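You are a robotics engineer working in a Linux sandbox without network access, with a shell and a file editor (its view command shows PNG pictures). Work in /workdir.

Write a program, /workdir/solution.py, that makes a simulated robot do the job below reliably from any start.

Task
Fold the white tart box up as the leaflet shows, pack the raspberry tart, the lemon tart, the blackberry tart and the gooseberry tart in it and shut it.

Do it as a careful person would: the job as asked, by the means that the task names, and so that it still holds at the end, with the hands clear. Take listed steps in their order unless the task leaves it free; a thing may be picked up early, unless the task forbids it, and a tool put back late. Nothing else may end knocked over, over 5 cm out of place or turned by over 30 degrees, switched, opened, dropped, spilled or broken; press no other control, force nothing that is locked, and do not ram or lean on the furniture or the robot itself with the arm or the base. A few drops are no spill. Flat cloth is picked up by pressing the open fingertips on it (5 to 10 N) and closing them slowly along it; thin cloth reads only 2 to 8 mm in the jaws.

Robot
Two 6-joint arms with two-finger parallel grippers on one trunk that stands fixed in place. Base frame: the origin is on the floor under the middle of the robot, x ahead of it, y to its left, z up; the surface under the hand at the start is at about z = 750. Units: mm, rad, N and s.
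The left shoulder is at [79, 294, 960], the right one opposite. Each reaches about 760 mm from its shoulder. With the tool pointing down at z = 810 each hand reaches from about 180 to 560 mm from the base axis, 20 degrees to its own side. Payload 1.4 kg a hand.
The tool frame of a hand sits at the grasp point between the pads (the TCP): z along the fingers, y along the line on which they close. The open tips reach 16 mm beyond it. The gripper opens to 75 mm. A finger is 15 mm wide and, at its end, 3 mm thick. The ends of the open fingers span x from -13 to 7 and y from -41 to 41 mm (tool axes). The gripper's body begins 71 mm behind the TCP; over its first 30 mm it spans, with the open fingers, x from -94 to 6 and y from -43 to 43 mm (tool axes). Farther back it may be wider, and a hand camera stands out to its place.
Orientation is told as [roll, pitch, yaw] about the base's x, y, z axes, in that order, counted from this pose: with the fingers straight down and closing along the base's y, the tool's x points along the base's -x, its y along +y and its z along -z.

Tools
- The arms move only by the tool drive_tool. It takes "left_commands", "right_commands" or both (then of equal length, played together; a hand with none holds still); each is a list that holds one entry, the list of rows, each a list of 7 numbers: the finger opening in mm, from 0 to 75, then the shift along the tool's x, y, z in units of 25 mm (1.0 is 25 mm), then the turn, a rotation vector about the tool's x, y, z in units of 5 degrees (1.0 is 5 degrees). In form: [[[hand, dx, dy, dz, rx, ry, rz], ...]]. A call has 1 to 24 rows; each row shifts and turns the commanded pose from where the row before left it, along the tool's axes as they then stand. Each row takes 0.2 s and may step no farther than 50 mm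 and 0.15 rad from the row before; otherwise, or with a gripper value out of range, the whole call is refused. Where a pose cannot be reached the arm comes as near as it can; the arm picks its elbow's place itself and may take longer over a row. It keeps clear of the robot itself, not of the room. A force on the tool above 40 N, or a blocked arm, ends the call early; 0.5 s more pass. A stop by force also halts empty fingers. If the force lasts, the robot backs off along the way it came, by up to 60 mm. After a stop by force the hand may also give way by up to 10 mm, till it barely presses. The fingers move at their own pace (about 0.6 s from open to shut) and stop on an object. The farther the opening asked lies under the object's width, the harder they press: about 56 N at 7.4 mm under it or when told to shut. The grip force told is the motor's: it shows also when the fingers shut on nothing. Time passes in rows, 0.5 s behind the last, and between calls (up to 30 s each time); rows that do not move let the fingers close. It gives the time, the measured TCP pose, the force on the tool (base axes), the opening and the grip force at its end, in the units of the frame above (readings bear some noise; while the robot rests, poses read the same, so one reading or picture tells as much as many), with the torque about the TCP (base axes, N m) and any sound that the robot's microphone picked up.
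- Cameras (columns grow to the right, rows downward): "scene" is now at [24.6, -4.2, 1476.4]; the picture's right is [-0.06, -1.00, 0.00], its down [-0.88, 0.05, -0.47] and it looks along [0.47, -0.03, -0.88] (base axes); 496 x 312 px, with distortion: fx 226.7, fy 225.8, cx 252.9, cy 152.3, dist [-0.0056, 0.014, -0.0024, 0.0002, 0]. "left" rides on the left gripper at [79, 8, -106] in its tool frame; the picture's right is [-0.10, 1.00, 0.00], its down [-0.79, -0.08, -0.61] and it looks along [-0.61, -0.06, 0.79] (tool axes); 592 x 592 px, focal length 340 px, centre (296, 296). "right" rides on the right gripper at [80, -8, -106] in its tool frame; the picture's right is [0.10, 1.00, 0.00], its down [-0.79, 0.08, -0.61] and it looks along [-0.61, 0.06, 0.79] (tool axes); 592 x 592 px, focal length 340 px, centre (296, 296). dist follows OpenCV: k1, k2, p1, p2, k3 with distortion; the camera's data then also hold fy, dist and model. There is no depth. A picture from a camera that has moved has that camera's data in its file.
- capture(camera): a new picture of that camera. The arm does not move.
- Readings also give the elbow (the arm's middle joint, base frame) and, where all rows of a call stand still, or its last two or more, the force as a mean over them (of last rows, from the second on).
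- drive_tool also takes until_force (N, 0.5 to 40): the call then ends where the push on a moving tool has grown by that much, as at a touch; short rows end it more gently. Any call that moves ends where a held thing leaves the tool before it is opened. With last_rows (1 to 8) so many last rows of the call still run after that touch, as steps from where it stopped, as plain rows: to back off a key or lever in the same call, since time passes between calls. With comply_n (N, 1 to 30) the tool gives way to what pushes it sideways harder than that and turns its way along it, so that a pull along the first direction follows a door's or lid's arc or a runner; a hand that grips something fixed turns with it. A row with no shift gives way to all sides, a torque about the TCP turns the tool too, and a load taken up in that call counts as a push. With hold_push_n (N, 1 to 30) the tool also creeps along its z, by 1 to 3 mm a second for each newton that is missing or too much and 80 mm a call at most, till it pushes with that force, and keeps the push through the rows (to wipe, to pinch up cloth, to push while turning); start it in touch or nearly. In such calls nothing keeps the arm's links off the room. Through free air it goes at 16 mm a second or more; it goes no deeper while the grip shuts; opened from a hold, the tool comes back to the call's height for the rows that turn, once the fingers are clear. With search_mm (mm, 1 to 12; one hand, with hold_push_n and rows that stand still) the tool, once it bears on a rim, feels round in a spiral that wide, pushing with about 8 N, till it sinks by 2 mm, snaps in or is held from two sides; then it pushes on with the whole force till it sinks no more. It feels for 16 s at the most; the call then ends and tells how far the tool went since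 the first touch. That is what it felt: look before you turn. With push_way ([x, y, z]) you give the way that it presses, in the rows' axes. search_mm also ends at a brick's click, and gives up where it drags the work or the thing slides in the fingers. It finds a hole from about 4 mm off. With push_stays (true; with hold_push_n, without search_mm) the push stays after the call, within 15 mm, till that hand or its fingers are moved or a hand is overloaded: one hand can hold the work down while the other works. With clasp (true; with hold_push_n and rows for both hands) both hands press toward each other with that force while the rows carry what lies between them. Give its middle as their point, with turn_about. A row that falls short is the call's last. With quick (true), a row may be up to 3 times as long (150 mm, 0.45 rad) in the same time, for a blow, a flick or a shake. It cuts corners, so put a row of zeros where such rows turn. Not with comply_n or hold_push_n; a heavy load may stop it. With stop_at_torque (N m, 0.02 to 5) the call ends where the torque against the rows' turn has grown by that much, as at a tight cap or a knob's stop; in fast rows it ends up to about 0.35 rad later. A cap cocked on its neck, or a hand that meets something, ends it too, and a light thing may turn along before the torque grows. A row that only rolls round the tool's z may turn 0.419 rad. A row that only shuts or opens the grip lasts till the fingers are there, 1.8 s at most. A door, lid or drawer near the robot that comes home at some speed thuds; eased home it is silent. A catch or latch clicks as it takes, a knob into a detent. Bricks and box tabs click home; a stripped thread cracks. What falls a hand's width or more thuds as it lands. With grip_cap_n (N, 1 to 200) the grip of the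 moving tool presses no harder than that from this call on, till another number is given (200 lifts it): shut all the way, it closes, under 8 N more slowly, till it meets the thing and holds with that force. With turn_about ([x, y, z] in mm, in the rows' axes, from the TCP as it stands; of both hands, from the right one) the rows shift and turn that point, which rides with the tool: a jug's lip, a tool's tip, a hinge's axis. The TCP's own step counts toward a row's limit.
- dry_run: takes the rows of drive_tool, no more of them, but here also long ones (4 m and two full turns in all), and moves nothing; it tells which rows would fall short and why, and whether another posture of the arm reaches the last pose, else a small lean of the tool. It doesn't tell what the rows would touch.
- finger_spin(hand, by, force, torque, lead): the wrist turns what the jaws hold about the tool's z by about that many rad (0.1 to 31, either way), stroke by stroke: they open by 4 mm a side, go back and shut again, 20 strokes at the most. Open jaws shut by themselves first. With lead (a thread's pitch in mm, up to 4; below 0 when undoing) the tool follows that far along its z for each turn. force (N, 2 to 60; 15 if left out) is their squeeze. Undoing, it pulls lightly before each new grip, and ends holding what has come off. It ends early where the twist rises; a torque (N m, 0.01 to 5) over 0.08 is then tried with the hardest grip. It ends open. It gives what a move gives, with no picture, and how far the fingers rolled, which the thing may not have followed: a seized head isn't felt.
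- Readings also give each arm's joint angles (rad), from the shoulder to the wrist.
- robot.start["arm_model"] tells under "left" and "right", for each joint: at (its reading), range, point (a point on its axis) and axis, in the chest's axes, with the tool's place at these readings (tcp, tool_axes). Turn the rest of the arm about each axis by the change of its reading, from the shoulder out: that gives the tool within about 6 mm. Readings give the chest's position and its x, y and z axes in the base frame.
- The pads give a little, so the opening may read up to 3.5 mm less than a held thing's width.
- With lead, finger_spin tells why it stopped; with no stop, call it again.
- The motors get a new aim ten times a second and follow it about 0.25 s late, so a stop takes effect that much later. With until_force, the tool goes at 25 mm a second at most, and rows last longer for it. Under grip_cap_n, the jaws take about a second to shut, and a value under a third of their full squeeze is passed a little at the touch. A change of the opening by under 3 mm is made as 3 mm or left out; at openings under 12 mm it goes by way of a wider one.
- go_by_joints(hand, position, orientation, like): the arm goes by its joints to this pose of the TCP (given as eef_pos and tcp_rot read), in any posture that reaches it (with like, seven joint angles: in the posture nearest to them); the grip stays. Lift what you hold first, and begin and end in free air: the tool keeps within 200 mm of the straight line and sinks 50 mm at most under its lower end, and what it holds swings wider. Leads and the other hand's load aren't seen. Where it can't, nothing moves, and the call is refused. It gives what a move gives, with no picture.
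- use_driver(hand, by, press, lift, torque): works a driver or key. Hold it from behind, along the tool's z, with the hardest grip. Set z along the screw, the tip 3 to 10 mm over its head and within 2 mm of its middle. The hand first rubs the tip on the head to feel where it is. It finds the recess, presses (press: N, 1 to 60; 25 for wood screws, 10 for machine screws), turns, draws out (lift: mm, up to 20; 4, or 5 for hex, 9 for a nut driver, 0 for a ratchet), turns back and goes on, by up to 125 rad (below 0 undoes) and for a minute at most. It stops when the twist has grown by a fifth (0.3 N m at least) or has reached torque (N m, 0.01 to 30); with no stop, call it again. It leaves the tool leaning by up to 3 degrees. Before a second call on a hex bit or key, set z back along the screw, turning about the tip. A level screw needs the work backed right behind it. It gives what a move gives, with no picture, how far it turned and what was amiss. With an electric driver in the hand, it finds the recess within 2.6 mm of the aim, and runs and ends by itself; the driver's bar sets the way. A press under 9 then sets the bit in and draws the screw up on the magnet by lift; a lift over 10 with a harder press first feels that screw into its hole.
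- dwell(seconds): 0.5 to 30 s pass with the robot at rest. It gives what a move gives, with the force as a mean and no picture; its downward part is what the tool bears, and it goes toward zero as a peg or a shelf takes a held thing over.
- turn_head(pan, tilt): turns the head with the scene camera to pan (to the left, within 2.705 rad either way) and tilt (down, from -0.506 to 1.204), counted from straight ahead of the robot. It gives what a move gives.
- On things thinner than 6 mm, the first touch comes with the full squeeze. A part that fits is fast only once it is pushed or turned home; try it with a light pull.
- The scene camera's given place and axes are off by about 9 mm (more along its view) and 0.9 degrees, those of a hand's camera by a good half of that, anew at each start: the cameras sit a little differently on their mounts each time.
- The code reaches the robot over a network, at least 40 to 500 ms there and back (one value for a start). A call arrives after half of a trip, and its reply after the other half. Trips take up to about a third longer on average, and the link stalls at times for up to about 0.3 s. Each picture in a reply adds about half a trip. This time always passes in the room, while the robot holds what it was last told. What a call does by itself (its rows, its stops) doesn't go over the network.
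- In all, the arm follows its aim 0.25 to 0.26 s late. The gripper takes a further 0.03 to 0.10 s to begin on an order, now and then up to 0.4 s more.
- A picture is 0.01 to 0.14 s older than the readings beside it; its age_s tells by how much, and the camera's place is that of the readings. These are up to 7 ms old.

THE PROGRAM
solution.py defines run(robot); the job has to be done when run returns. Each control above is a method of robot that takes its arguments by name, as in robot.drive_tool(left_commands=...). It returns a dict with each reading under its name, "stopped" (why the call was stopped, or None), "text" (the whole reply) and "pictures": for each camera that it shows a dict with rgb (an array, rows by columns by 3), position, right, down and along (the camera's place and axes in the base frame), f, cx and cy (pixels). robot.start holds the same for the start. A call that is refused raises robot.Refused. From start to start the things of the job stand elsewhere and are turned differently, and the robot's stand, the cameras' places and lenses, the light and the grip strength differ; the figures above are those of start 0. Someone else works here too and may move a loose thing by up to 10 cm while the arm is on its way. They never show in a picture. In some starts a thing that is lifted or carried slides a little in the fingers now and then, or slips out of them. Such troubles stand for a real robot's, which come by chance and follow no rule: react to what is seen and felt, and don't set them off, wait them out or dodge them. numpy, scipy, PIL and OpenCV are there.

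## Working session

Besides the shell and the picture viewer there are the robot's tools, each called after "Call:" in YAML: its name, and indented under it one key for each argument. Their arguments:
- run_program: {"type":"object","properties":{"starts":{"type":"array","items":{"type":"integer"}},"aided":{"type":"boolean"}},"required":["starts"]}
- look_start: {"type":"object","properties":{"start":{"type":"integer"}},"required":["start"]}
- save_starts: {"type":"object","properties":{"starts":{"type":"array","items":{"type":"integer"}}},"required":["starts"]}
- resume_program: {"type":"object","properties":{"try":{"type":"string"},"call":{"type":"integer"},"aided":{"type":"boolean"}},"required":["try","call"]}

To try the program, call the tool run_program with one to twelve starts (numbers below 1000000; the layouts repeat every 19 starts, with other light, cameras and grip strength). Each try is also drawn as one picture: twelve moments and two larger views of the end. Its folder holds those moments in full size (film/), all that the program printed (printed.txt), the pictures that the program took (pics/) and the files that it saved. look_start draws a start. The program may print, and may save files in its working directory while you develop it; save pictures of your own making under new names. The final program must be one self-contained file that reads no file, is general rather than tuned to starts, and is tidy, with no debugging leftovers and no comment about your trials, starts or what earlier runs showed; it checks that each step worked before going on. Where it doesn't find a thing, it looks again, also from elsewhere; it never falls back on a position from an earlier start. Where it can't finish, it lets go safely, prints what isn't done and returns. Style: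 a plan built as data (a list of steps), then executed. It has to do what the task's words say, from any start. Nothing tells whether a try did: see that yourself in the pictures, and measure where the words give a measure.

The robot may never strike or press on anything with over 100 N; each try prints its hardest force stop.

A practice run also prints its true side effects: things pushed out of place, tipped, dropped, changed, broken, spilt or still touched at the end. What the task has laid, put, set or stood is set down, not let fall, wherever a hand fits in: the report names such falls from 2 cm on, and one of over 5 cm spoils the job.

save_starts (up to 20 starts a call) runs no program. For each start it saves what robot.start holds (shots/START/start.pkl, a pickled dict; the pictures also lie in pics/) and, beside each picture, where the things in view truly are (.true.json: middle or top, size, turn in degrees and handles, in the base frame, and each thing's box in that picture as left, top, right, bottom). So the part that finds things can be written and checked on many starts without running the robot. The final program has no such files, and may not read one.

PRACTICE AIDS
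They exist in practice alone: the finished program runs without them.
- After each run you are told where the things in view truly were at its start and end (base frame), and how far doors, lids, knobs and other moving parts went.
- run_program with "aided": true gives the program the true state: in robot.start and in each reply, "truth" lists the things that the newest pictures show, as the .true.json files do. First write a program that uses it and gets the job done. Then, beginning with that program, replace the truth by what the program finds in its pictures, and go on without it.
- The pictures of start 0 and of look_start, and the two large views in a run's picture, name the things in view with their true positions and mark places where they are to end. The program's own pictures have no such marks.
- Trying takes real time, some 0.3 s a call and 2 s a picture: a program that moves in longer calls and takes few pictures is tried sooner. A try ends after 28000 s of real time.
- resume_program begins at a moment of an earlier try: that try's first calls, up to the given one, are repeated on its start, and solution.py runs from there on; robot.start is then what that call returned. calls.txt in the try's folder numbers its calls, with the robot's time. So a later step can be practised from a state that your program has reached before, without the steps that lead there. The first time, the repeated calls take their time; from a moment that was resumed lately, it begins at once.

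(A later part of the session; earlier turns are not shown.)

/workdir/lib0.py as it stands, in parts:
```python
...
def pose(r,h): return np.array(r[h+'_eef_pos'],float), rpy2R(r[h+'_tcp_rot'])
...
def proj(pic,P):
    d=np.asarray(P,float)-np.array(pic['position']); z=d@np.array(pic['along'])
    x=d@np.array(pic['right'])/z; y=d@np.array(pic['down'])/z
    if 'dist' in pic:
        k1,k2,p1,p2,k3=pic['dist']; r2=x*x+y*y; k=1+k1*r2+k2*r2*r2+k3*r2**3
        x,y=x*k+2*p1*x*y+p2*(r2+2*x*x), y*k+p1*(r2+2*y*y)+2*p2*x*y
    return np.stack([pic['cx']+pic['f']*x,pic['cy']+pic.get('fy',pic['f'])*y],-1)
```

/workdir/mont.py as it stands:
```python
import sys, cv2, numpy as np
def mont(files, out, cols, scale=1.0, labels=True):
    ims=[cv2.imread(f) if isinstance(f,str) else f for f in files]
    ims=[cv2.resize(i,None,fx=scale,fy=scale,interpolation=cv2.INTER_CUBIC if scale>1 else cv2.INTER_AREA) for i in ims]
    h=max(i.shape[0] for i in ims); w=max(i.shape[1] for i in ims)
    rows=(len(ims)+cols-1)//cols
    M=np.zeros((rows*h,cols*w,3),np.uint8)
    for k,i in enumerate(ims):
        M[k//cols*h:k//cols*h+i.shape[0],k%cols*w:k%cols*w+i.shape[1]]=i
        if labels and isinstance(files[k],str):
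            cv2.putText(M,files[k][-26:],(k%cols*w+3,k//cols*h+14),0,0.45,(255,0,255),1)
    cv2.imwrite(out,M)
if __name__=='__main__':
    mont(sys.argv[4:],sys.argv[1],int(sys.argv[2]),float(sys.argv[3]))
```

View /workdir/v/a.png

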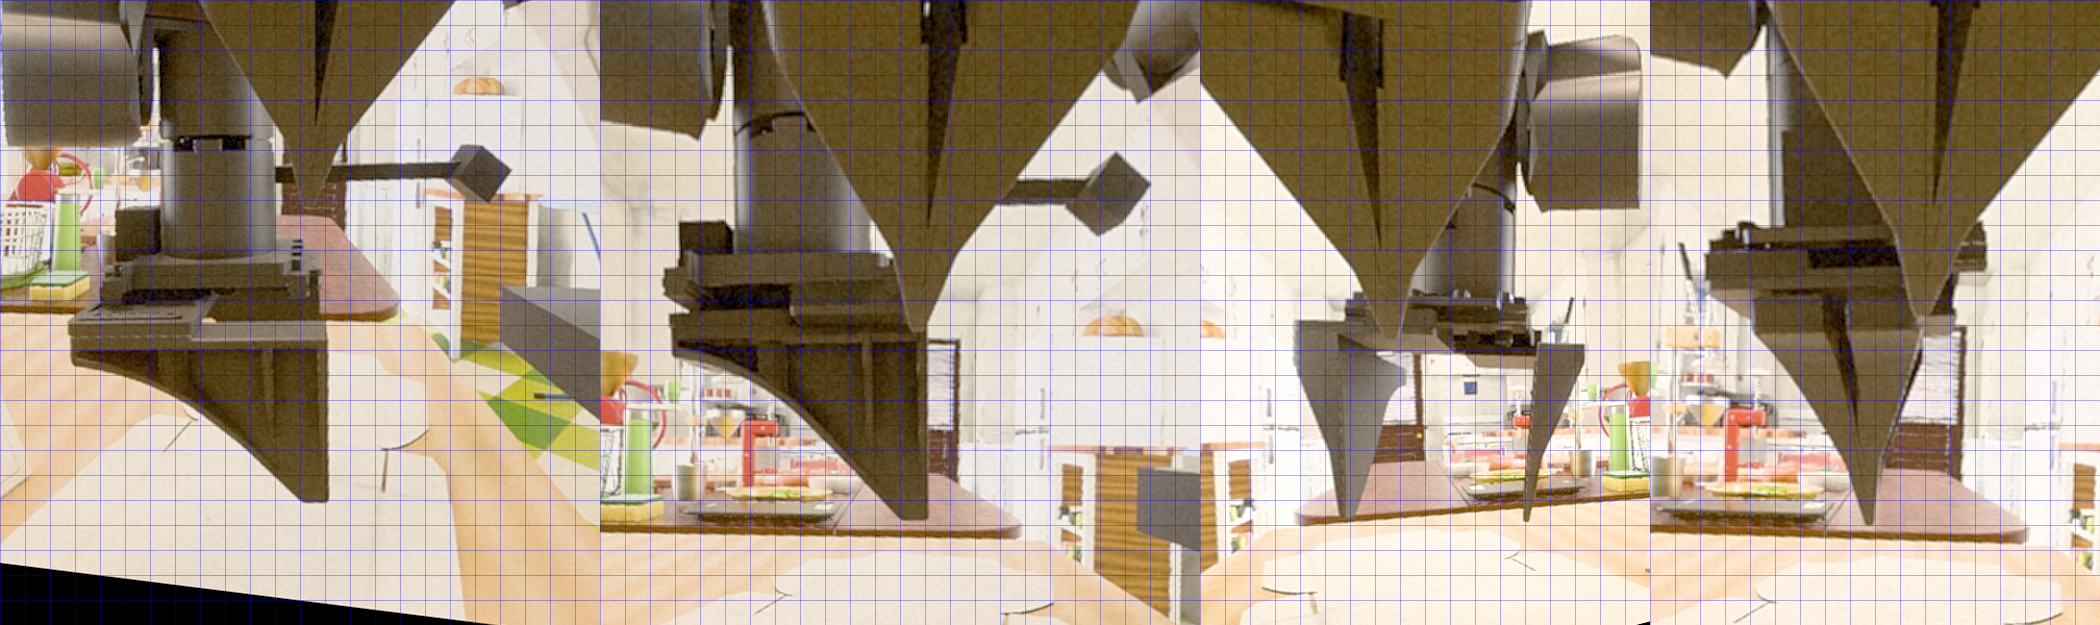

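```bash
cd /workdir
mkdir -p src; cat > src/a_base.py <<'E'
import cv2
import numpy as np
from scipy.ndimage import map_coordinates
from scipy.optimize import least_squares
from scipy.spatial.transform import Rotation

HANDS = ("left", "right")
TABLE = 750.0
CARD = 3.0
DOWN = np.diag([-1.0, 1.0, -1.0])
TIP = np.array([1.0, 0.0, 16.0])
EX, EY, EZ = np.eye(3)


class Trouble(Exception):
    """A step that cannot be finished."""


def turn(vector):
    """The rotation matrix of a rotation vector."""
    x, y, z = vector
    angle = np.sqrt(x * x + y * y + z * z)
    if angle < 1e-9:
        return np.eye(3)
    k = np.array([[0, -z, y], [z, 0, -x], [-y, x, 0]]) / angle
    return np.eye(3) + np.sin(angle) * k + (1 - np.cos(angle)) * k @ k


def about(axis, degrees):
    return turn(np.asarray(axis, float) * np.radians(degrees))


def rotvec(matrix):
    return Rotation.from_matrix(matrix).as_rotvec()


def orthonormal(matrix):
    u, _, vt = np.linalg.svd(matrix)
    return u @ vt


def read_pose(reply, hand):
    rotation = Rotation.from_euler("xyz", reply[hand + "_tcp_rot"]).as_matrix() @ DOWN
    return np.array(reply[hand + "_eef_pos"], float), rotation


class Chain:
    """The kinematics of one arm as its motors read it."""

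    JOINTS = [0, 1, 3, 4, 5, 6]

    def __init__(self, start, hand):
        model = start["arm_model"][hand]
        axes, origin = np.array(start["chest axes"]).T, np.array(start["chest position"])
        self.at = np.array(model["at"])[self.JOINTS]
        self.limits = np.array(model["range"])[self.JOINTS]
        self.points = np.array(model["point"])[self.JOINTS] @ axes.T + origin
        self.axes = np.array(model["axis"])[self.JOINTS] @ axes.T
        self.axes /= np.linalg.norm(self.axes, axis=1)[:, None]
        self.tcp = axes @ np.array(model["tcp"]) + origin
        self.tool = orthonormal(axes @ np.array(model["tool_axes"]).T)

    def forward(self, q):
        """TCP position and rotation, and each joint's point and axis."""
        rotation, shift = np.eye(3), np.zeros(3)
        points, axes = np.empty((6, 3)), np.empty((6, 3))
        for i in range(6):
            points[i], axes[i] = rotation @ self.points[i] + shift, rotation @ self.axes[i]
            rotation = rotation @ turn(self.axes[i] * (q[i] - self.at[i]))
            shift = points[i] - rotation @ self.points[i]
        return rotation @ self.tcp + shift, rotation @ self.tool, points, axes

    def inverse(self, position, rotation, q):
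        """The joint angles near q for a TCP pose, or None."""
        q = np.array(q, float)
        for _ in range(25):
            p, r, points, axes = self.forward(q)
            miss = np.r_[(position - p) / 200, rotvec(rotation @ r.T)]
            if np.abs(miss).max() < 2e-4:
                return q
            jac = np.r_[np.cross(axes, p - points).T / 200, axes.T]
            step = np.linalg.solve(jac.T @ jac + 1e-4 * np.eye(6), jac.T @ miss)
            q += step * min(1.0, 0.5 / np.abs(step).max())
            q[2] = max(q[2], 0.3)
        return None

    def room(self, q):
        """How far the joints are from their nearest stop, or from the stretched elbow."""
        return min((q - self.limits[:, 0]).min(), (self.limits[:, 1] - q).min(), q[2] - 0.4)

    def weight(self, q):
        """The torque of the links' weight on each joint."""
        _, rotation, points, axes = self.forward(q)
        centres = [(points[1] + points[2]) / 2, (points[2] + points[3]) / 2, points[4], points[5] + rotation[:, 2] * 45]
        torque = np.zeros(6)
        for centre, mass, last in zip(centres, (1.5, 1.0, 0.8, 0.75), (2, 3, 4, 6)):
            arm = centre - points[:last]
            torque[:last] += mass * 9.81e-3 * (arm[:, 0] * axes[:last, 1] - arm[:, 1] * axes[:last, 0])
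        return torque
E
python3 - <<'E'
import sys; sys.path.insert(0,'src')
from a_base import *
import pickle
from lib0 import proj
from mont import mont
np.set_printoptions(linewidth=200,suppress=True)
def tips(rgb):
    g=cv2.GaussianBlur(rgb.max(2).astype(np.float32),(0,0),0.7)
    out=[]
    for x0,x1 in((165,245),(345,425)):
        w=g[225:330,x0:x1]; 
        thr=(np.percentile(w,10)+np.percentile(w,70))/2
        m=(w<thr).astype(np.uint8); n,lab=cv2.connectedComponents(m); k=np.bincount(lab[-1][lab[-1]>0]).argmax()
        ys,xs=np.nonzero(lab==k); y=ys.min(); out.append((x0+xs[ys<=y+2].mean(),225+y-0.5))
    return np.array(out)
for h in HANDS:
    T=[];ims=[]
    for i in range(19):
        s=pickle.load(open(f'shots/{i}/start.pkl','rb')); pic=s['pictures'][h]; p,R=read_pose(s,h)
        t=tips(pic['rgb']); w=s[h+'_width']
        e=proj(pic,np.array([[6,-w/2-1,16],[6,w/2+1,16]])@R.T+p)
        T.append(np.r_[(t-e).ravel(),pic['f'],w,R.T@(pic['position']-p)]); ims.append(pic['rgb'][235:315,165:425,::-1])
    T=np.array(T); print(h,np.median(T,0).round(1),'\n',T.std(0).round(1)); print(T[[0,7]].round(1), e)
    if h=='left': A=ims
mont(A+ims,'v/a.png',7,1)
E
```

```text
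left [  -8.7   -4.7    2.6   -2.9  339.9   75.    79.3    7.7 -106.2] 
 [13.8 21.1 17.5 22.4  0.   0.1  1.   1.1  0.1]
[[   5.1   10.6    4.1   12.5  339.9   74.9   79.9    8.9 -105.9]
 [  -8.7   -1.5   33.7  -24.8  339.9   75.    79.3    9.3 -106.1]] [[200.35860563 261.93535411]
 [385.02464199 246.44386334]]
right [  -0.9   -1.3    0.    -3.3  339.9   75.    79.4   -7.7 -105.4] 
 [ 9.3  9.9 13.4 12.7  0.   0.1  0.8  0.6  0.5]
[[  -6.5    7.5   -0.5    8.4  339.9   74.9   80.2   -7.2 -105.8]
 [  -1.4    1.7    5.     3.3  339.9   75.    79.9   -7.2 -105.3]] [[201.22560091 256.86651523]
 [386.14142118 272.23845101]]
```

View /workdir/v/a.png

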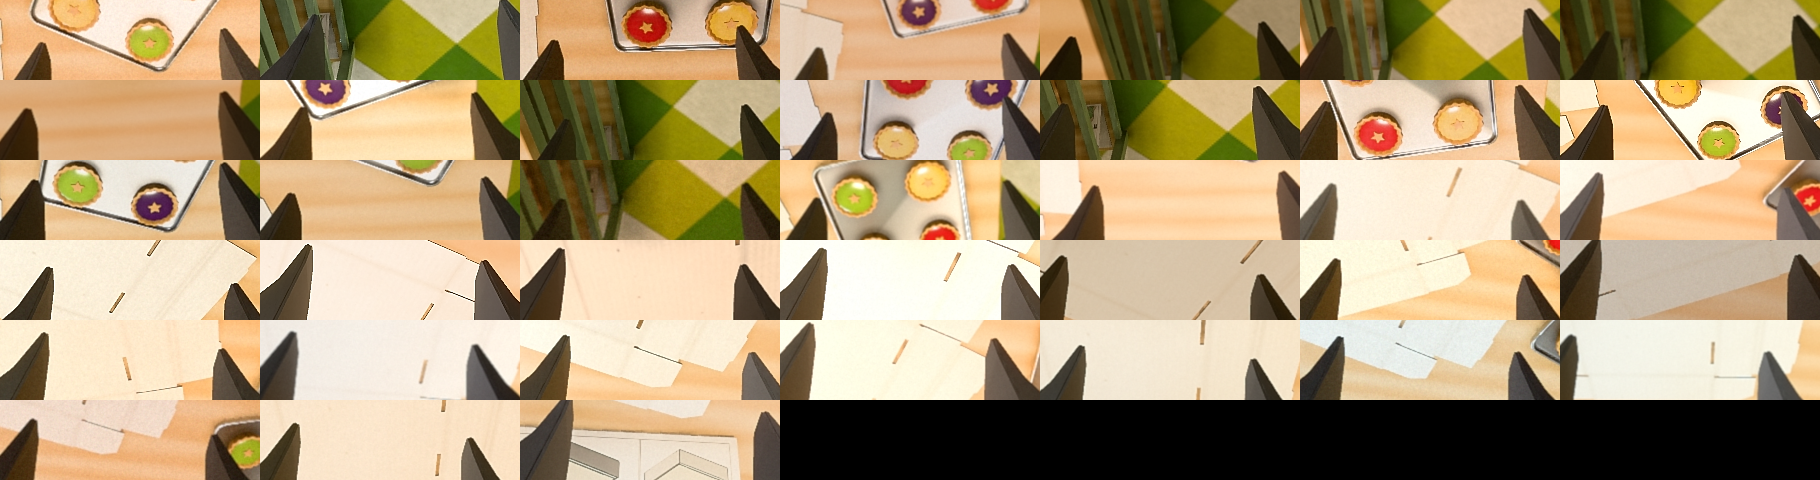

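```bash
cd /workdir; cat > src/b_vision.py <<'E'
# The box frame has its origin on the table under the middle of the base, X across the box and away
# from the robot, Y toward the double front wall, Z up.
HALF_OUTLINE = [
    (0, 193.6), (30.5, 193.6), (32.5, 196.4), (62, 196.4), (64, 193.6), (81.3, 193.6), (84, 147.3), (84, 140.7),
    (89.5, 140.7), (89.5, 147.2), (124, 147.2), (134, 127), (134, 88), (135.6, 88), (135.6, -88), (134, -88),
    (134, -124), (124, -144.6), (89.5, -144.6), (82.5, -144.6), (82.5, -147), (90, -148.7), (97, -153),
    (110, -168), (123, -192), (123, -291), (83, -308), (81.5, -314), (76, -314), (66, -355), (0, -355)]
OUTLINE = np.array(HALF_OUTLINE + [(-x, y) for x, y in HALF_OUTLINE[::-1]], float)
SLOTS = [np.array([(x, 82.5), (x + 36, 82.5), (x + 36, 86.7), (x, 86.7)]) for x in (-65, 29)]


def edge_samples(polygon, step=4.0):
    """Points along a polygon that runs clockwise round the card, and their normals away from the card."""
    points, normals = [], []
    for a, b in zip(polygon, np.roll(polygon, -1, 0)):
        length = np.linalg.norm(b - a)
        if length >= 8:
            along = (b - a) / length
            for s in np.linspace(2, length - 2, max(2, int(length / step))):
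                points.append(np.r_[a + along * s, CARD])
                normals.append([-along[1], along[0], 0])
    return np.array(points), np.array(normals)


BLANK_EDGES = [np.concatenate(parts) for parts in zip(*map(edge_samples, [OUTLINE] + SLOTS))]


class View:
    """A picture and the pose of its camera."""

    def __init__(self, picture):
        self.rgb = np.ascontiguousarray(picture["rgb"])
        self.focal = np.array([picture["f"], picture.get("fy", picture["f"])])
        self.centre = np.array([picture["cx"], picture["cy"]])
        self.dist = np.array(picture.get("dist", np.zeros(5)), float)
        self.position = np.array(picture["position"], float)
        self.rotation = orthonormal(np.array([picture["right"], picture["down"], picture["along"]]).T)
        self.size = np.array(self.rgb.shape[1::-1])

    def project(self, points, pose=None):
        position, rotation = pose or (self.position, self.rotation)
        local = (points - position) @ rotation
        depth = np.maximum(local[..., 2], 1e-3)
        x, y = local[..., 0] / depth, local[..., 1] / depth
        if self.dist.any():
            k1, k2, p1, p2, k3 = self.dist
            r2 = np.minimum(x * x + y * y, 3.0)
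            k = 1 + r2 * (k1 + r2 * (k2 + r2 * k3))
            x, y = x * k + 2 * p1 * x * y + p2 * (r2 + 2 * x * x), y * k + p1 * (r2 + 2 * y * y) + 2 * p2 * x * y
        return np.stack([x, y], -1) * self.focal + self.centre

    def rays(self, pixels):
        xy = (np.asarray(pixels, float) - self.centre) / self.focal
        if self.dist.any():
            xy = cv2.undistortPoints(xy.reshape(-1, 1, 2), np.eye(3), self.dist).reshape(xy.shape)
        return np.concatenate([xy, np.ones(xy.shape[:-1] + (1,))], -1) @ self.rotation.T

    def on_level(self, pixels, z):
        rays = self.rays(pixels)
        return self.position + rays * ((z - self.position[2]) / rays[..., 2])[..., None]

    def inside(self, pixels, border=4):
        return ((pixels > border) & (pixels < self.size - 1 - border)).all(-1)

    def whiteness(self, blur=0.8):
        """High on the card, low on the wood."""
        return np.log(cv2.GaussianBlur(self.rgb[..., 2].astype(np.float32), (0, 0), blur) + 20)

    def dark(self):
        """Where the black parts of the robot are."""
        value = self.rgb.max(2)
        mask = (value < 0.5 * np.percentile(value, 75)).astype(np.uint8)
        return cv2.dilate(cv2.morphologyEx(mask, cv2.MORPH_OPEN, np.ones((7, 7))), np.ones((9, 9))) > 0


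class Frame:
    """Where the box lies on the table."""

    def __init__(self, x, y, yaw):
        self.values = np.array([x, y, yaw], float)
        self.origin, self.rotation = np.array([x, y, TABLE]), turn([0, 0, yaw])

    def world(self, points):
        return np.asarray(points, float) @ self.rotation.T + self.origin

    def local(self, points):
        return (np.asarray(points, float) - self.origin) @ self.rotation


def image_edges(view, pose, points, normals, hidden):
    """The pixels of edge points, their outward normals in the picture, and which of them can be seen."""
    pixels = view.project(points, pose)
    along = view.project(points + 0.5 * np.cross(normals, EZ), pose) - pixels
    across = np.c_[-along[:, 1], along[:, 0]] / (np.linalg.norm(along, axis=1)[:, None] + 1e-9)
    across *= np.sign((across * (view.project(points + 0.5 * normals, pose) - pixels)).sum(1))[:, None]
    seen = view.inside(pixels)
    seen[seen] = ~hidden[pixels[seen, 1].astype(int), pixels[seen, 0].astype(int)]
    return pixels, across, seen


def nearest_steps(white, pixels, across, reach):
    """The strongest step from card to wood within reach of each pixel, and a weight for it."""
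    offsets = np.arange(-reach - 1, reach + 1.01, 0.25)
    line = pixels[:, None] + across[:, None] * offsets[None, :, None]
    profile = map_coordinates(white, [line[..., 1], line[..., 0]], order=1, mode="nearest")
    steps = profile[:, :-8] - profile[:, 8:]
    best, height = steps.argmax(1), steps.max(1)
    weight = np.clip(height / 0.12, 0, 1) * (height > 0.035) * (best > 0) * (best < steps.shape[1] - 1)
    return pixels + across * offsets[4:-4][best][:, None], weight


def fit_camera(view, points, normals, span):
    """The pose of a hand's camera from known card edges, its covariance, and the share of edges that fit."""
    white, hidden = view.whiteness(), view.dark()
    pixels, across, seen = image_edges(view, None, points, normals, hidden)
    if seen.sum() < 40:
        return None
    smooth = cv2.GaussianBlur(white, (0, 0), 3)
    slope = np.stack([cv2.Sobel(smooth, cv2.CV_32F, 1, 0), cv2.Sobel(smooth, cv2.CV_32F, 0, 1)], -1) / 8
    steps = np.arange(-span, span + 1e-6, 0.012)
    grid = np.stack(np.meshgrid(steps, steps, steps[::2][np.abs(steps[::2]) < 0.06]), -1).reshape(-1, 3)
    local = (points[seen] - view.position) @ view.rotation @ Rotation.from_rotvec(grid).as_matrix()
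    trial = np.clip(local[..., :2] / local[..., 2:] * view.focal + view.centre, 0, view.size - 1).astype(int)
    score = np.clip(-(slope[trial[..., 1], trial[..., 0]] * across[seen]).sum(-1), -0.012, 0.012).sum(1)
    prior = np.diag([1 / 0.05 ** 2] * 3 + [1 / 8.0 ** 2] * 3)
    best = None
    for _ in range(3):
        first = grid[score.argmax()]
        score[np.linalg.norm(grid - first, axis=1) < 0.035] = -np.inf
        position, rotation = view.position.copy(), view.rotation @ turn(first)
        for reach in (14, 10, 8, 6, 4, 3, 2.5, 2.5):
            pixels, across_now, seen_now = image_edges(view, (position, rotation), points, normals, hidden)
            normal = across_now[seen_now]
            found, weight = nearest_steps(white, pixels[seen_now], normal, reach)
            for _ in range(3):
                local = (points[seen_now] - position) @ rotation
                miss = ((local[:, :2] / local[:, 2:] * view.focal + view.centre - found) * normal).sum(1)
                pull = np.c_[normal, -(normal * local[:, :2]).sum(1) / local[:, 2]] * view.focal[0] / local[:, 2:]
                jac = np.c_[np.cross(pull, local), -pull @ rotation.T]
                trust = weight / (1 + (4 * miss / reach) ** 2)
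                information = jac.T @ (jac * trust[:, None]) + prior
                away = np.r_[rotvec(view.rotation.T @ rotation), position - view.position]
                step = -np.linalg.solve(information, jac.T @ (trust * miss) + prior @ away)
                position, rotation = position + step[3:], rotation @ turn(step[:3])
        share = ((np.abs(miss) < 1.1) & (weight > 0)).sum() / max(seen_now.sum(), 40)
        if best is None or share > best[3]:
            best = position, rotation, 4 * np.linalg.inv(information), share
        if share > 0.85:
            break
    return best


def find_finger_tips(pictures):
    """The pixels of the two open finger tips, from pictures with changing backgrounds."""
    value = np.median([cv2.GaussianBlur(p.max(2).astype(np.float32), (0, 0), 0.6) for p in pictures], 0)
    tips = []
    for left in (140, 330):
        window = cv2.resize(value[210:330, left:left + 120], None, fx=4, fy=4, interpolation=cv2.INTER_LINEAR)
        level = (np.percentile(window, 4) + np.percentile(window, 70)) / 2
        _, labels = cv2.connectedComponents((window < level).astype(np.uint8))
        lowest = labels[-1][labels[-1] > 0]
        if not len(lowest):
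            return None
        rows, columns = np.nonzero(labels == np.bincount(lowest).argmax())
        if rows.min() < 8:
            return None
        tips.append([left + (columns[rows <= rows.min() + 10].mean() - 1.5) / 4, 210 + (rows.min() - 2) / 4])
    return np.array(tips)
E
cat > src/c_arm.py <<'E'
class Arm:
    """One arm: its command, and the errors between what its motors read and where it truly is."""

    # Joint offsets, sag of three joints per N m, turn and shift of the camera on its mount.
    PRIOR = np.r_[np.zeros(6), 0.0012, 0.0016, 0.0065, np.zeros(6)]
    SPREAD = np.r_[np.full(6, 0.035), 0.0007, 0.0007, 0.002, np.full(3, 0.007), np.full(3, 4.0)]
    TIP_CORNER = np.array([6.0, 1.0, 16.0])

    def __init__(self, start, hand):
        self.hand, self.chain = hand, Chain(start, hand)
        self.errors = self.PRIOR.copy()
        self.command = read_pose(start, hand)
        self.q = self.joints(start)
        self.width = 75.0
        view = View(start["pictures"][hand])
        position, rotation = self.command
        self.mount = rotation.T @ (view.position - position), rotation.T @ view.rotation
        self.sightings, self.touches, self.tips = [], [], None

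    def joints(self, reply):
        q = np.array(reply[self.hand + "_joint angles"])[Chain.JOINTS]
        exact = self.chain.inverse(*read_pose(reply, self.hand), q)
        return q if exact is None else exact

    def bend(self, weight, errors):
        return errors[:6] + np.r_[0, errors[6:9], 0, 0] * weight

    def true_pose(self, q, errors=None, weight=None):
        errors = self.errors if errors is None else errors
        weight = self.chain.weight(q) if weight is None else weight
        return self.chain.forward(q + self.bend(weight, errors))[:2]

    def camera_on(self, pose, errors=None):
        errors = self.errors if errors is None else errors
        return pose[0] + pose[1] @ (self.mount[0] + errors[12:]), pose[1] @ self.mount[1] @ turn(errors[9:12])

    def solve(self, position, rotation, q):
        """The motor angles that truly put the TCP at this pose, or None."""
        bend = self.bend(self.chain.weight(q), self.errors)
        true = self.chain.inverse(position, rotation, q + bend)
        return None if true is None else true - self.bend(self.chain.weight(true - bend), self.errors)

    def misfits(self, errors, box):
        """Everything that was seen and felt against the model, in standard deviations."""
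        parts = [(errors - self.PRIOR) / self.SPREAD]
        for q, weight, position, rotation, whiten in self.sightings:
            p, r = self.camera_on(self.true_pose(q, errors, weight), errors)
            parts.append(whiten @ np.r_[rotvec((box.rotation @ rotation).T @ r), box.local(p) - position])
        for q, weight, corner, z in self.touches:
            p, r = self.true_pose(q, errors, weight)
            parts.append([((p + r @ corner)[2] - z) / 0.7])
        if self.tips is not None:
            view, pixels, width = self.tips
            corners = np.array([self.TIP_CORNER * [1, side, 1] + [0, side * width / 2, 0] for side in (-1, 1)])
            parts.append((view.project(corners, self.camera_on((np.zeros(3), np.eye(3)), errors)) - pixels).ravel() / 1.0)
        return np.concatenate(parts)

    def add_sighting(self, q, fit, box):
        position, rotation, covariance, _ = fit
        to_box = np.eye(6)
        to_box[3:, 3:] = box.rotation.T
        covariance = to_box @ covariance @ to_box.T + np.diag([0.003 ** 2] * 3 + [0.8 ** 2] * 3)
        whiten = np.linalg.inv(np.linalg.cholesky(covariance))
        self.sightings.append((q, self.chain.weight(q), box.local(position), box.rotation.T @ rotation, whiten))


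def calibrate(arms, box, guess):
    """Fits both arms' errors and the blank's place to all sightings; gives the blank's frame."""
    spread = np.array([10.0, 10.0, 0.03])

    def misfits(x):
        frame = Frame(*x[30:])
        return np.concatenate([arm.misfits(x[15 * i:15 * i + 15], frame) for i, arm in enumerate(arms)]
                              + [(x[30:] - guess.values) / spread])

    x = np.concatenate([arm.errors for arm in arms] + [box.values])
    x = least_squares(misfits, x, x_scale=np.r_[Arm.SPREAD, Arm.SPREAD, spread], loss="soft_l1", f_scale=2.0, max_nfev=12).x
    for i, arm in enumerate(arms):
        arm.errors = x[15 * i:15 * i + 15]
    return Frame(*x[30:])
E
cat > mk.sh <<'E'
#!/bin/bash
# mk.sh out files...
o=$1; shift; : > $o; for f in "$@"; do cat $f >> $o; printf '\n\n' >> $o; done
E
chmod +x mk.sh; ./mk.sh core.py src/a_base.py src/b_vision.py src/c_arm.py; cat > t1.py <<'E'
from core import *
import pickle,time
np.set_printoptions(linewidth=200,suppress=True)
for st in (0,7):
    L=pickle.load(open(f'runs/004_start{st}/log.pkl','rb')); s=pickle.load(open(f'shots/{st}/start.pkl','rb'))
    b={0:([444,-156],166),7:([378,-173],-153)}[st]; box=Frame(*b[0],np.radians(b[1]-180))
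    arms={h:Arm(s,h) for h in HANDS}; pics={h:[] for h in HANDS}; sh=[]
    t=time.time()
    for l in L:
        if 'pic' in l:
            a=arms[l['h']]; v=View(l['pic']); f=fit_camera(v,box.world(BLANK_EDGES[0]),BLANK_EDGES[1]@box.rotation.T,0.12); sh.append(f[3])
            if f[3]>0.7: a.add_sighting(a.joints(l['r']),f,box)
            if l['r'][l['h']+'_width']>70: pics[l['h']].append(v.rgb)
    print(np.round(sh,2),time.time()-t)
    t=time.time();b2=calibrate(list(arms.values()),box,box); print(b2.values-box.values,time.time()-t)
    for h,a in arms.items():
        px=find_finger_tips(pics[h]); p,r=a.camera_on((np.zeros(3),np.eye(3)))
        v.position,v.rotation=p,r; d=v.rays(px)
        # point pair with equal x,z and y = +-38.5
        A=np.c_[d[1],-d[0]]; k=np.linalg.lstsq(A,[0,76.8,0],rcond=None)[0]
        print(h,np.degrees(a.errors[:12]).round(2),a.errors[12:].round(1),'tips',(p+d[0]*k[1]).round(1),(p+d[1]*k[0]).round(1), a.misfits(a.errors,b2).std().round(2))
E
python3 t1.py
```

```text
[1.   0.94 0.97 0.99 1.   0.99 1.   0.98 1.   0.99 0.99 0.95 0.99 1.   0.92 0.99 1.   1.   0.97 1.   0.99 1.   0.99 0.97 0.99 0.95 0.98 0.95 1.   0.99 0.97 0.91] 2.0167973041534424
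[-8.73416852 -7.77060765 -0.02024   ] 1.9580872058868408
left [ 0.78 -0.35 -0.15 -0.11  0.06  0.91  0.04  0.1   0.36  0.16 -0.36 -0.29] [ 5.1 -0.7  0.1] tips [  7.  -38.6  14.2] [ 6.7 38.2 14. ] 0.74
right [-1.91 -1.13  0.62  1.67 -1.52  0.48  0.07  0.09  0.38  0.22 -0.14 -0.12] [1.4 1.5 3. ] tips [  7.6 -38.7  13.7] [ 7.3 38.1 13.5] 0.68
[0.88 0.96 0.96 1.   1.   0.99 1.   1.   0.98 1.   0.91 0.99 1.   1.   0.88 1.   0.92 0.99 0.97 1.   0.98 0.94 0.96 0.97 0.91 0.98 0.94 1.   1.   0.92 0.83 0.99] 1.8925511837005615
[ 7.72289879 -0.01948237  0.00127088] 1.5200819969177246
left [ 0.16 -0.1  -0.72 -1.87  0.87 -0.78  0.04  0.09  0.41 -0.16  0.04  0.07] [-4.6 -0.1  5.8] tips [  7.1 -38.6  13.6] [ 7.1 38.2 13.6] 0.77
right [ 0.49 -0.87 -0.11 -2.55  0.69 -1.86  0.06  0.09  0.31  0.08 -0.13 -0.18] [-0.3 -0.3  1.1] tips [  7.6 -38.5  12.2] [ 7.7 38.3 12.3] 0.63
```

```bash
cd /workdir; sed -i 's/TIP_CORNER = np.array(\[6.0, 1.0, 16.0\])/TIP_CORNER = np.array([5.9, 1.7, 15.7])/' src/c_arm.py
cat > src/d_rig.py <<'E'
def attitude(yaw, lean=0.0, tilt=0.0):
    """A hand's rotation in the box frame, in degrees.

    At yaw 0 the fingers close along Y and the camera is on the -X side. Lean swings the finger tips away
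    from the camera's side; tilt swings them toward the tool's +y.
    """
    return about(EZ, yaw) @ about(EY, -lean) @ about(EX, tilt) @ DOWN


def between(a, b, share):
    """The pose (tip, rotation, opening) at a share of the way from a to b."""
    return a[0] + (b[0] - a[0]) * share, a[1] @ turn(rotvec(a[1].T @ b[1]) * share), a[2] + (b[2] - a[2]) * share


class Rig:
    """Moves the finger tips to true poses in the box frame."""

    def __init__(self, robot):
        self.robot, self.reply = robot, robot.start
        self.arms = {hand: Arm(robot.start, hand) for hand in HANDS}
        self.box = Frame(400, 0, 0)
        self.trim = {hand: np.zeros(6) for hand in HANDS}

    def tip_pose(self, hand, q):
        position, rotation = self.arms[hand].true_pose(q)
        return self.box.local(position + rotation @ TIP), self.box.rotation.T @ rotation

    def where(self, hand):
        """The pose that the hand has got to."""
        return self.tip_pose(hand, self.arms[hand].joints(self.reply)) + (self.reply[hand + "_width"],)

    def goal(self, hand):
        """The pose that the hand was last sent to."""
        arm, trim = self.arms[hand], self.trim[hand]
        tip, rotation = self.tip_pose(hand, arm.q)
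        return tip - trim[:3], turn(-trim[3:]) @ rotation, arm.width

    def force(self, hand):
        return np.array(self.reply[hand + "_contact_force"]) @ self.box.rotation

    def joints_for(self, hand, pose, q, trim=np.zeros(6)):
        rotation = self.box.rotation @ turn(trim[3:]) @ pose[1]
        return self.arms[hand].solve(self.box.world(pose[0] + trim[:3]) - rotation @ TIP, rotation, q)

    def fill(self, start, poses, speed, spin):
        """The poses with so many more between them that no row is longer than speed (mm) or spin (degrees)."""
        rows = []
        for pose in poses:
            pose = np.array(pose[0], float), pose[1], start[2] if len(pose) < 3 else float(pose[2])
            length = max(np.linalg.norm(pose[0] - start[0]) / speed, np.degrees(np.linalg.norm(rotvec(start[1].T @ pose[1]))) / spin)
            count = max(1, int(np.ceil(length - 1e-3)))
            rows += [between(start, pose, (i + 1) / count) for i in range(count)]
            start = pose
        return rows

    def rows_for(self, hand, poses):
        """The rows of drive_tool for these poses, and the joint angles after each."""
        arm = self.arms[hand]
        (position, rotation), q, rows, angles = arm.command, arm.q, [], []
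        for pose in poses:
            q = self.joints_for(hand, pose, q, self.trim[hand])
            if q is None or arm.chain.room(q) < 0.035:
                raise Trouble(f"the {hand} hand cannot reach {np.round(pose[0])} of the box")
            p, r = arm.chain.forward(q)[:2]
            row = np.r_[np.clip(pose[2], 0, 75), rotation.T @ (p - position) / 25, rotvec(rotation.T @ r) / np.radians(5)]
            rows.append([float(value) for value in row])
            angles.append(q)
            position, rotation = p, r
        return rows, angles

    def move(self, paths, speed=35.0, spin=7.0, rest=0, **options):
        """Takes each hand through its list of poses; says whether no stop came in between."""
        poses = {hand: self.fill(self.goal(hand), path, speed, spin) for hand, path in paths.items()}
        count = max(map(len, poses.values())) + rest
        planned = {hand: self.rows_for(hand, path + path[-1:] * (count - len(path))) for hand, path in poses.items()}
        for first in range(0, count, 24):
            last = min(first + 24, count)
            commands = {hand + "_commands": [rows[first:last]] for hand, (rows, _) in planned.items()}
            self.reply = self.robot.drive_tool(**commands, **options)
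            for hand, (rows, angles) in planned.items():
                arm = self.arms[hand]
                arm.q, arm.width = angles[last - 1], rows[last - 1][0]
                if self.reply["stopped"]:
                    arm.q, self.trim[hand] = arm.joints(self.reply), np.zeros(6)
                arm.command = arm.chain.forward(arm.q)[:2]
            self.after(list(paths))
            if self.reply["stopped"]:
                return False
        return True

    def after(self, hands):
        pass

    def go(self, hand, *path, **options):
        return self.move({hand: list(path)}, **options)

    def settle(self, hand, within=1.0, rounds=3, axes=(1, 1, 1)):
        """Shifts the command until the tips rest at their goal despite the joints' friction."""
        for _ in range(rounds):
            goal, now = self.goal(hand), self.where(hand)
            miss = (goal[0] - now[0]) * axes
            if np.linalg.norm(miss) < within:
                return
            self.trim[hand] = np.clip(self.trim[hand] + np.r_[0.9 * miss, 0, 0, 0], -12, 12)
            self.go(hand, goal)

    def look(self, camera):
        """A new picture; a hand's camera is put where the calibration has it."""
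        view = View(self.robot.capture(camera=camera)["pictures"][camera])
        if camera in HANDS:
            arm = self.arms[camera]
            view.position, view.rotation = arm.camera_on(arm.true_pose(arm.joints(self.reply)))
        return view
E
cat > src/dev.py <<'E'
import pickle
np.set_printoptions(linewidth=200, suppress=True, precision=1)
SHORT = {'right side': 'NS', 'left side': 'FS', 'right front ear': 'NFe', 'left front ear': 'FFe', 'right back ear': 'NBe', 'left back ear': 'FBe',
         'front wall': 'FW', 'wall top': 'WT', 'inner wall': 'IW', 'back wall': 'BW', 'lid': 'LID', 'right lid wing': 'NW', 'left lid wing': 'FWg', 'lid flap': 'FL'}
def say(*a):
    with open('log.txt', 'a') as f: print(*a, file=f)
def tbox(r):
    t = [t for t in r.get('truth', []) if t['name'] == 'white tart box']
    return t[0] if t else None
def angles(r):
    return {SHORT[t['name'][15:]]: t['now'] for t in r.get('truth', []) if 'now' in t and t['name'][15:] in SHORT}
class Spy:
    def __init__(s, robot): s.r = robot; s.n = 0; s.start = robot.start; s.Refused = robot.Refused; s.last = robot.start
    def __getattr__(s, k):
        f = getattr(s.r, k)
        def g(*a, **kw):
            s.n += 1; s.last = f(*a, **kw); return s.last
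        return g
def dev_after(self, hands):
    r = self.reply; b = tbox(r); o = f"#{self.robot.n}"
    for h in hands:
        g, w = self.goal(h), self.where(h)
        o += f" {h[0]} g{g[0].round(0).astype(int).tolist()} e{(w[0]-g[0]).round(1).tolist()} w{w[2]:.0f} F{self.force(h).round(0).astype(int).tolist()}".replace(', ', ',')
    if b: o += f" B{int(b['centre'][0])},{int(b['centre'][1])},{int(b['centre'][2])},{int((b['yaw']) % 360 - 180)}" + (f" tilt{b['tilt']}" if b['tilt'] else '')
    o += ' ' + ' '.join(f"{k}{v:.0f}" for k, v in sorted(angles(r).items()) if abs(v) >= 1)
    snd = [l for l in r['text'].split('\n') if 'sound' in l or 'heard' in l]
    say(o, r['stopped'] or '', *snd)
Rig.after = dev_after
def dev_calibrate(rig, n=6):
    b = tbox(rig.robot.start); rig.box = guess = Frame(b['centre'][0], b['centre'][1], np.radians(b['yaw'] - 180))
    park = {h: (rig.box.local([230, 400 * s, 930]), rig.box.rotation.T @ attitude(0)) for h, s in (('left', 1), ('right', -1))}
    rig.park = park
    rig.move({h: [park[h]] for h in HANDS}); rig.look('scene')
    rng = np.random.default_rng(1)
    for h in HANDS[::-1]:
        arm = rig.arms[h]; pics = []
        while len(pics) < n:
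            T = np.array([rng.uniform(-60, 60), rng.uniform(-150, 60) if h == 'right' else rng.uniform(0, 120), 0])
            W = rig.box.world(T) - arm.chain.points[0]; az = np.degrees(np.arctan2(W[1], W[0]) - rig.box.values[2])
            R = attitude(az, rng.uniform(0, 25)) @ DOWN @ attitude(np.linspace(-80, 80, n)[len(pics)], rng.uniform(-10, 15), rng.uniform(-20, 20))
            tip = T - R @ np.array([-0.3, 0, 0.95]) * rng.uniform(190, 300) - R @ np.array([79, 0, -122])
            if tip[2] < 40 or tip[0] > 90: continue
            try: rig.rows_for(h, rig.fill(rig.goal(h), [(tip, R)], 35, 7))
            except Trouble: continue
            rig.go(h, (tip, R)); v = rig.look(h); pics.append(v.rgb)
            f = fit_camera(v, rig.box.world(BLANK_EDGES[0]), BLANK_EDGES[1] @ rig.box.rotation.T, 0.12)
            if f and f[3] > 0.7: arm.add_sighting(arm.joints(rig.reply), f, rig.box)
        arm.tips = v, find_finger_tips(pics), rig.reply[h + '_width']
        rig.go(h, park[h])
    rig.box = calibrate(list(rig.arms.values()), rig.box, guess)
    say('STATE', repr(dump_state(rig)))
def dump_state(rig):
    return dict(box=rig.box.values.tolist(), arms={h: dict(errors=a.errors.tolist(), q=a.q.tolist(), width=a.width, trim=rig.trim[h].tolist(), mount=[m.tolist() for m in a.mount]) for h, a in rig.arms.items()})
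def load_state(rig, st):
    rig.box = Frame(*st['box'])
    for h, a in rig.arms.items():
        s = st['arms'][h]; a.errors = np.array(s['errors']); a.q = np.array(s['q']); a.width = s['width']; rig.trim[h] = np.array(s['trim'])
        a.mount = tuple(np.array(m) for m in s['mount']); a.command = a.chain.forward(a.q)[:2]
E
cat > exp.py <<'E'
def run(robot):
    rig = Rig(Spy(robot)); dev_calibrate(rig)
    h='right'; R=attitude(90)
    say('stiffness')
    rig.go(h,([0,0,40],R,10)); rig.go(h,([0,0,12],R)); rig.settle(h)
    for z in (8,5,2,-1,-4,-8,-12,-16,-8,0,8,20): rig.go(h,([0,0,z],R),rest=2)
    say('one hand lift')
    rig.go(h,([-111,0,20],R,62)); rig.go(h,([-111,0,10],R),rest=2); rig.settle(h)
    rig.go(h,([-111,0,-4],R),speed=5); rig.look(h)
    rig.go(h,([-111,0,-4],R,52),rest=5,grip_cap_n=8); rig.look(h)
    P=np.array([-84,0,-2.])
    for a in (10,20,30,40):
        Q=about(EY,a)
        rig.go(h,(P+Q@[-27,0,0],Q@R,48),spin=3)
    rig.look(h)
    rig.go(h,(P+Q@[-27,0,0],Q@R,75),rest=3)
    rig.go(h,([-111,0,80],R))
    rig.look(h)
E
./mk.sh solution.py src/[a-d]_*.py src/dev.py exp.py
```

```text
(no output)
```

Call:
run_program:
  starts: [0]
  aided: true

```text
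start 0: the program ran to its end; ended at 75 s after 60 calls; force stops 0; side effects: none; picture: runs/006_start0/film.png
truly, at the start (base frame, mm): white tart box middle [444.0, -156.0, 751.0], turned 166.0 degrees; raspberry tart middle [341.0, 183.0, 763.0], turned -32.0 degrees; white tart box inside top [444.0, -158.0, 753.0], turned 166.0 degrees; lemon tart middle [415.0, 138.0, 763.0], turned -32.0 degrees; blackberry tart middle [386.0, 256.0, 763.0], turned -32.0 degrees; gooseberry tart middle [460.0, 211.0, 763.0], turned -32.0 degrees; white tart box right side middle [336.0, -129.0, 751.0], turned to 0.0 degrees (shut 90.0, open 0.0); small baking sheet middle [401.0, 197.0, 755.0], turned -32.0 degrees; white tart box right front ear middle [365.0, -16.0, 751.0], turned to -0.0 degrees (shut 90.0, open 0.0); white tart box right back ear middle [309.0, -242.0, 751.0], turned to 0.0 degrees (shut 90.0, open 0.0); white tart box front wall middle [472.0, -44.0, 751.0], turned to -0.0 degrees (shut 90.0, open 0.0); white tart box wall top middle [479.0, -17.0, 751.0], turned to -0.0 degrees (shut 90.0, open 0.0); white tart box inner wall middle [486.0, 10.0, 751.0], turned to 0.0 degrees (shut 90.0, open 0.0); white tart box back wall middle [416.0, -269.0, 751.0], turned to -0.0 degrees (shut 90.0, open 0.0); white tart box left side middle [552.0, -183.0, 751.0], turned to 0.0 degrees (shut 90.0, open 0.0); white tart box left front ear middle [580.0, -69.0, 751.0], turned to -0.0 degrees (shut 90.0, open 0.0)
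truly, at the end (base frame, mm): white tart box middle [443.0, -157.0, 752.0], turned 166.0 degrees; raspberry tart middle [341.0, 183.0, 763.0], turned -32.0 degrees; white tart box inside top [443.0, -159.0, 753.0], turned 166.0 degrees; lemon tart middle [415.0, 138.0, 763.0], turned -32.0 degrees; blackberry tart middle [386.0, 256.0, 763.0], turned -32.0 degrees; gooseberry tart middle [460.0, 211.0, 763.0], turned -32.0 degrees; white tart box right side middle [335.0, -131.0, 752.0], turned to 0.0 degrees (shut 90.0, open 0.0); white tart box right back ear middle [308.0, -243.0, 752.0], turned to 0.0 degrees (shut 90.0, open 0.0); white tart box right front ear middle [363.0, -17.0, 752.0], turned to 0.0 degrees (shut 90.0, open 0.0); white tart box front wall middle [471.0, -44.0, 752.0], turned to 0.0 degrees (shut 90.0, open 0.0); white tart box back wall middle [415.0, -270.0, 752.0], turned to 0.0 degrees (shut 90.0, open 0.0); white tart box wall top middle [477.0, -17.0, 752.0], turned to -0.0 degrees (shut 90.0, open 0.0); white tart box inner wall middle [484.0, 9.0, 752.0], turned to -0.0 degrees (shut 90.0, open 0.0); white tart box left side middle [551.0, -184.0, 751.0], turned to -0.0 degrees (shut 90.0, open 0.0); white tart box right lid wing middle [290.0, -357.0, 752.0], turned to 0.0 degrees (shut 90.0, open 0.0); white tart box left back ear middle [523.0, -296.0, 752.0], turned to 0.0 degrees (shut 90.0, open 0.0)
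truly, parts that move: white tart box right side turns from 90 (shut) to 0 (open) degrees: 0 at the start, 0 to 0 on the way, 0 at the end; white tart box right front ear turns from 90 (shut) to 0 (open) degrees: -0 at the start, -0 to -0 on the way, 0 at the end; white tart box right back ear turns from 90 (shut) to 0 (open) degrees: 0 at the start, 0 to 0 on the way, 0 at the end; white tart box front wall turns from 90 (shut) to 0 (open) degrees: -0 at the start, -0 to -0 on the way, 0 at the end; white tart box wall top turns from 90 (shut) to 0 (open) degrees: -0 at the start, -0 to -0 on the way, -0 at the end; white tart box inner wall turns from 90 (shut) to 0 (open) degrees: 0 at the start, 0 to 0 on the way, -0 at the end; white tart box back wall turns from 90 (shut) to 0 (open) degrees: -0 at the start, -0 to -0 on the way, 0 at the end; white tart box left side turns from 90 (shut) to 0 (open) degrees: 0 at the start, 0 to 0 on the way, -0 at the end
```

```bash
cd /workdir; sed -n '/STATE/,$p' runs/006_start0/log.txt | cut -c1-150
```

```text
STATE {'box': [437.0196322053674, -164.13957911231358, -0.265125144029417], 'arms': {'left': {'errors': [0.012290563858215791, -0.0019577804405812734,
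stiffness
#29 r g[0,0,40] e[1.7,1.4,1.1] w10 F[-5,-3,0] B444,-156,751,-14  
#30 r g[0,0,12] e[-1.1,-2.9,3.8] w10 F[-1,0,3] B444,-156,751,-14  
#31 r g[0,0,12] e[0.1,1.2,-1.3] w10 F[-5,-5,2] B444,-156,751,-14  
#32 r g[0,0,12] e[0.6,0.9,-1.2] w10 F[-2,-2,2] B444,-156,751,-14  
#33 r g[0,0,12] e[-1.8,-0.4,-2.5] w10 F[5,3,-2] B444,-156,751,-14  
#34 r g[0,0,8] e[-1.2,-0.8,-0.9] w10 F[1,1,0] B444,-156,751,-14  
#35 r g[0,0,5] e[-0.4,0.4,0.8] w10 F[-2,-1,2] B444,-156,751,-14  
#36 r g[0,0,2] e[-0.5,0.2,0.8] w10 F[0,1,4] B444,-156,751,-14  
#37 r g[0,0,-1] e[-0.5,-0.1,3.3] w10 F[-2,-1,7] B444,-156,751,-14  
#38 r g[0,0,-4] e[-0.4,-0.8,5.6] w10 F[-3,-2,13] B444,-156,751,-14  
#39 r g[0,0,-8] e[-0.6,-1.3,8.7] w10 F[-1,-1,20] B444,-156,751,-14  
#40 r g[0,0,-12] e[-0.5,-1.6,12.0] w10 F[-2,0,24] B444,-156,751,-14  
#41 r g[0,0,-16] e[-2.2,-3.4,14.1] w10 F[-4,1,29] B444,-156,751,-14  
#42 r g[0,0,-8] e[-0.2,-1.9,8.7] w10 F[1,4,20] B444,-156,751,-14  
#43 r g[0,0,0] e[0.5,-1.2,2.5] w10 F[-1,2,7] B444,-156,751,-14  
#44 r g[0,0,8] e[0.1,-0.7,-3.4] w10 F[1,3,-3] B444,-156,752,-14  
#45 r g[0,0,20] e[1.2,-0.7,-3.6] w10 F[4,5,-3] B444,-156,752,-14  
one hand lift
#46 r g[-111,0,20] e[0.7,-4.4,-1.5] w62 F[2,3,-3] B444,-156,752,-14  
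#47 r g[-111,0,10] e[1.2,-1.2,-0.1] w62 F[0,1,2] B444,-156,752,-14  
#48 r g[-111,0,10] e[0.0,0.8,-0.2] w62 F[-2,-5,2] B444,-156,752,-14  
#49 r g[-111,0,-4] e[0.0,-1.4,6.5] w62 F[-3,1,18] B444,-156,751,-14  
#51 r g[-111,0,-4] e[2.0,-1.5,5.9] w53 F[-2,1,18] B444,-156,751,-14  
#53 r g[-111,0,3] e[1.5,-1.3,3.6] w48 F[-4,-1,13] B445,-157,751,-14  
#54 r g[-109,0,7] e[0.6,-1.7,4.2] w48 F[-2,-1,10] B445,-157,751,-14  
#55 r g[-107,0,11] e[-0.2,-1.0,4.3] w48 F[-2,-3,8] B445,-157,751,-14  
#56 r g[-105,0,15] e[-0.0,-1.2,4.1] w48 F[-2,-2,7] B445,-157,751,-14  
#58 r g[-105,0,15] e[-8.0,-1.4,13.3] w74 F[5,4,11] B445,-157,751,-14  
#59 r g[-111,0,80] e[-6.7,-0.6,-2.1] w75 F[2,3,0] B443,-157,752,-14  
```

```bash
cd /workdir; cat > last.py <<'E'
import sys,glob,os
from mont import mont
d=sorted(glob.glob('runs/*'))[-1] if len(sys.argv)<4 else sorted(glob.glob('runs/'+sys.argv[3]))[-1]
fs=sorted(glob.glob(d+'/pics/*.png'))[-int(sys.argv[1]):]
mont(fs,'v/a.png',min(4,len(fs)),float(sys.argv[2]))
E
python3 last.py 4 0.75; python3 -c "
import cv2; print(cv2.imread('runs/006_start0/film/08_'+[f for f in __import__('os').listdir('runs/006_start0/film') if f.startswith('08')][0][3:]).shape, cv2.imread('runs/006_start0/film.png').shape)"
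```

```text
(400, 640, 3) (1000, 1280, 3)
```

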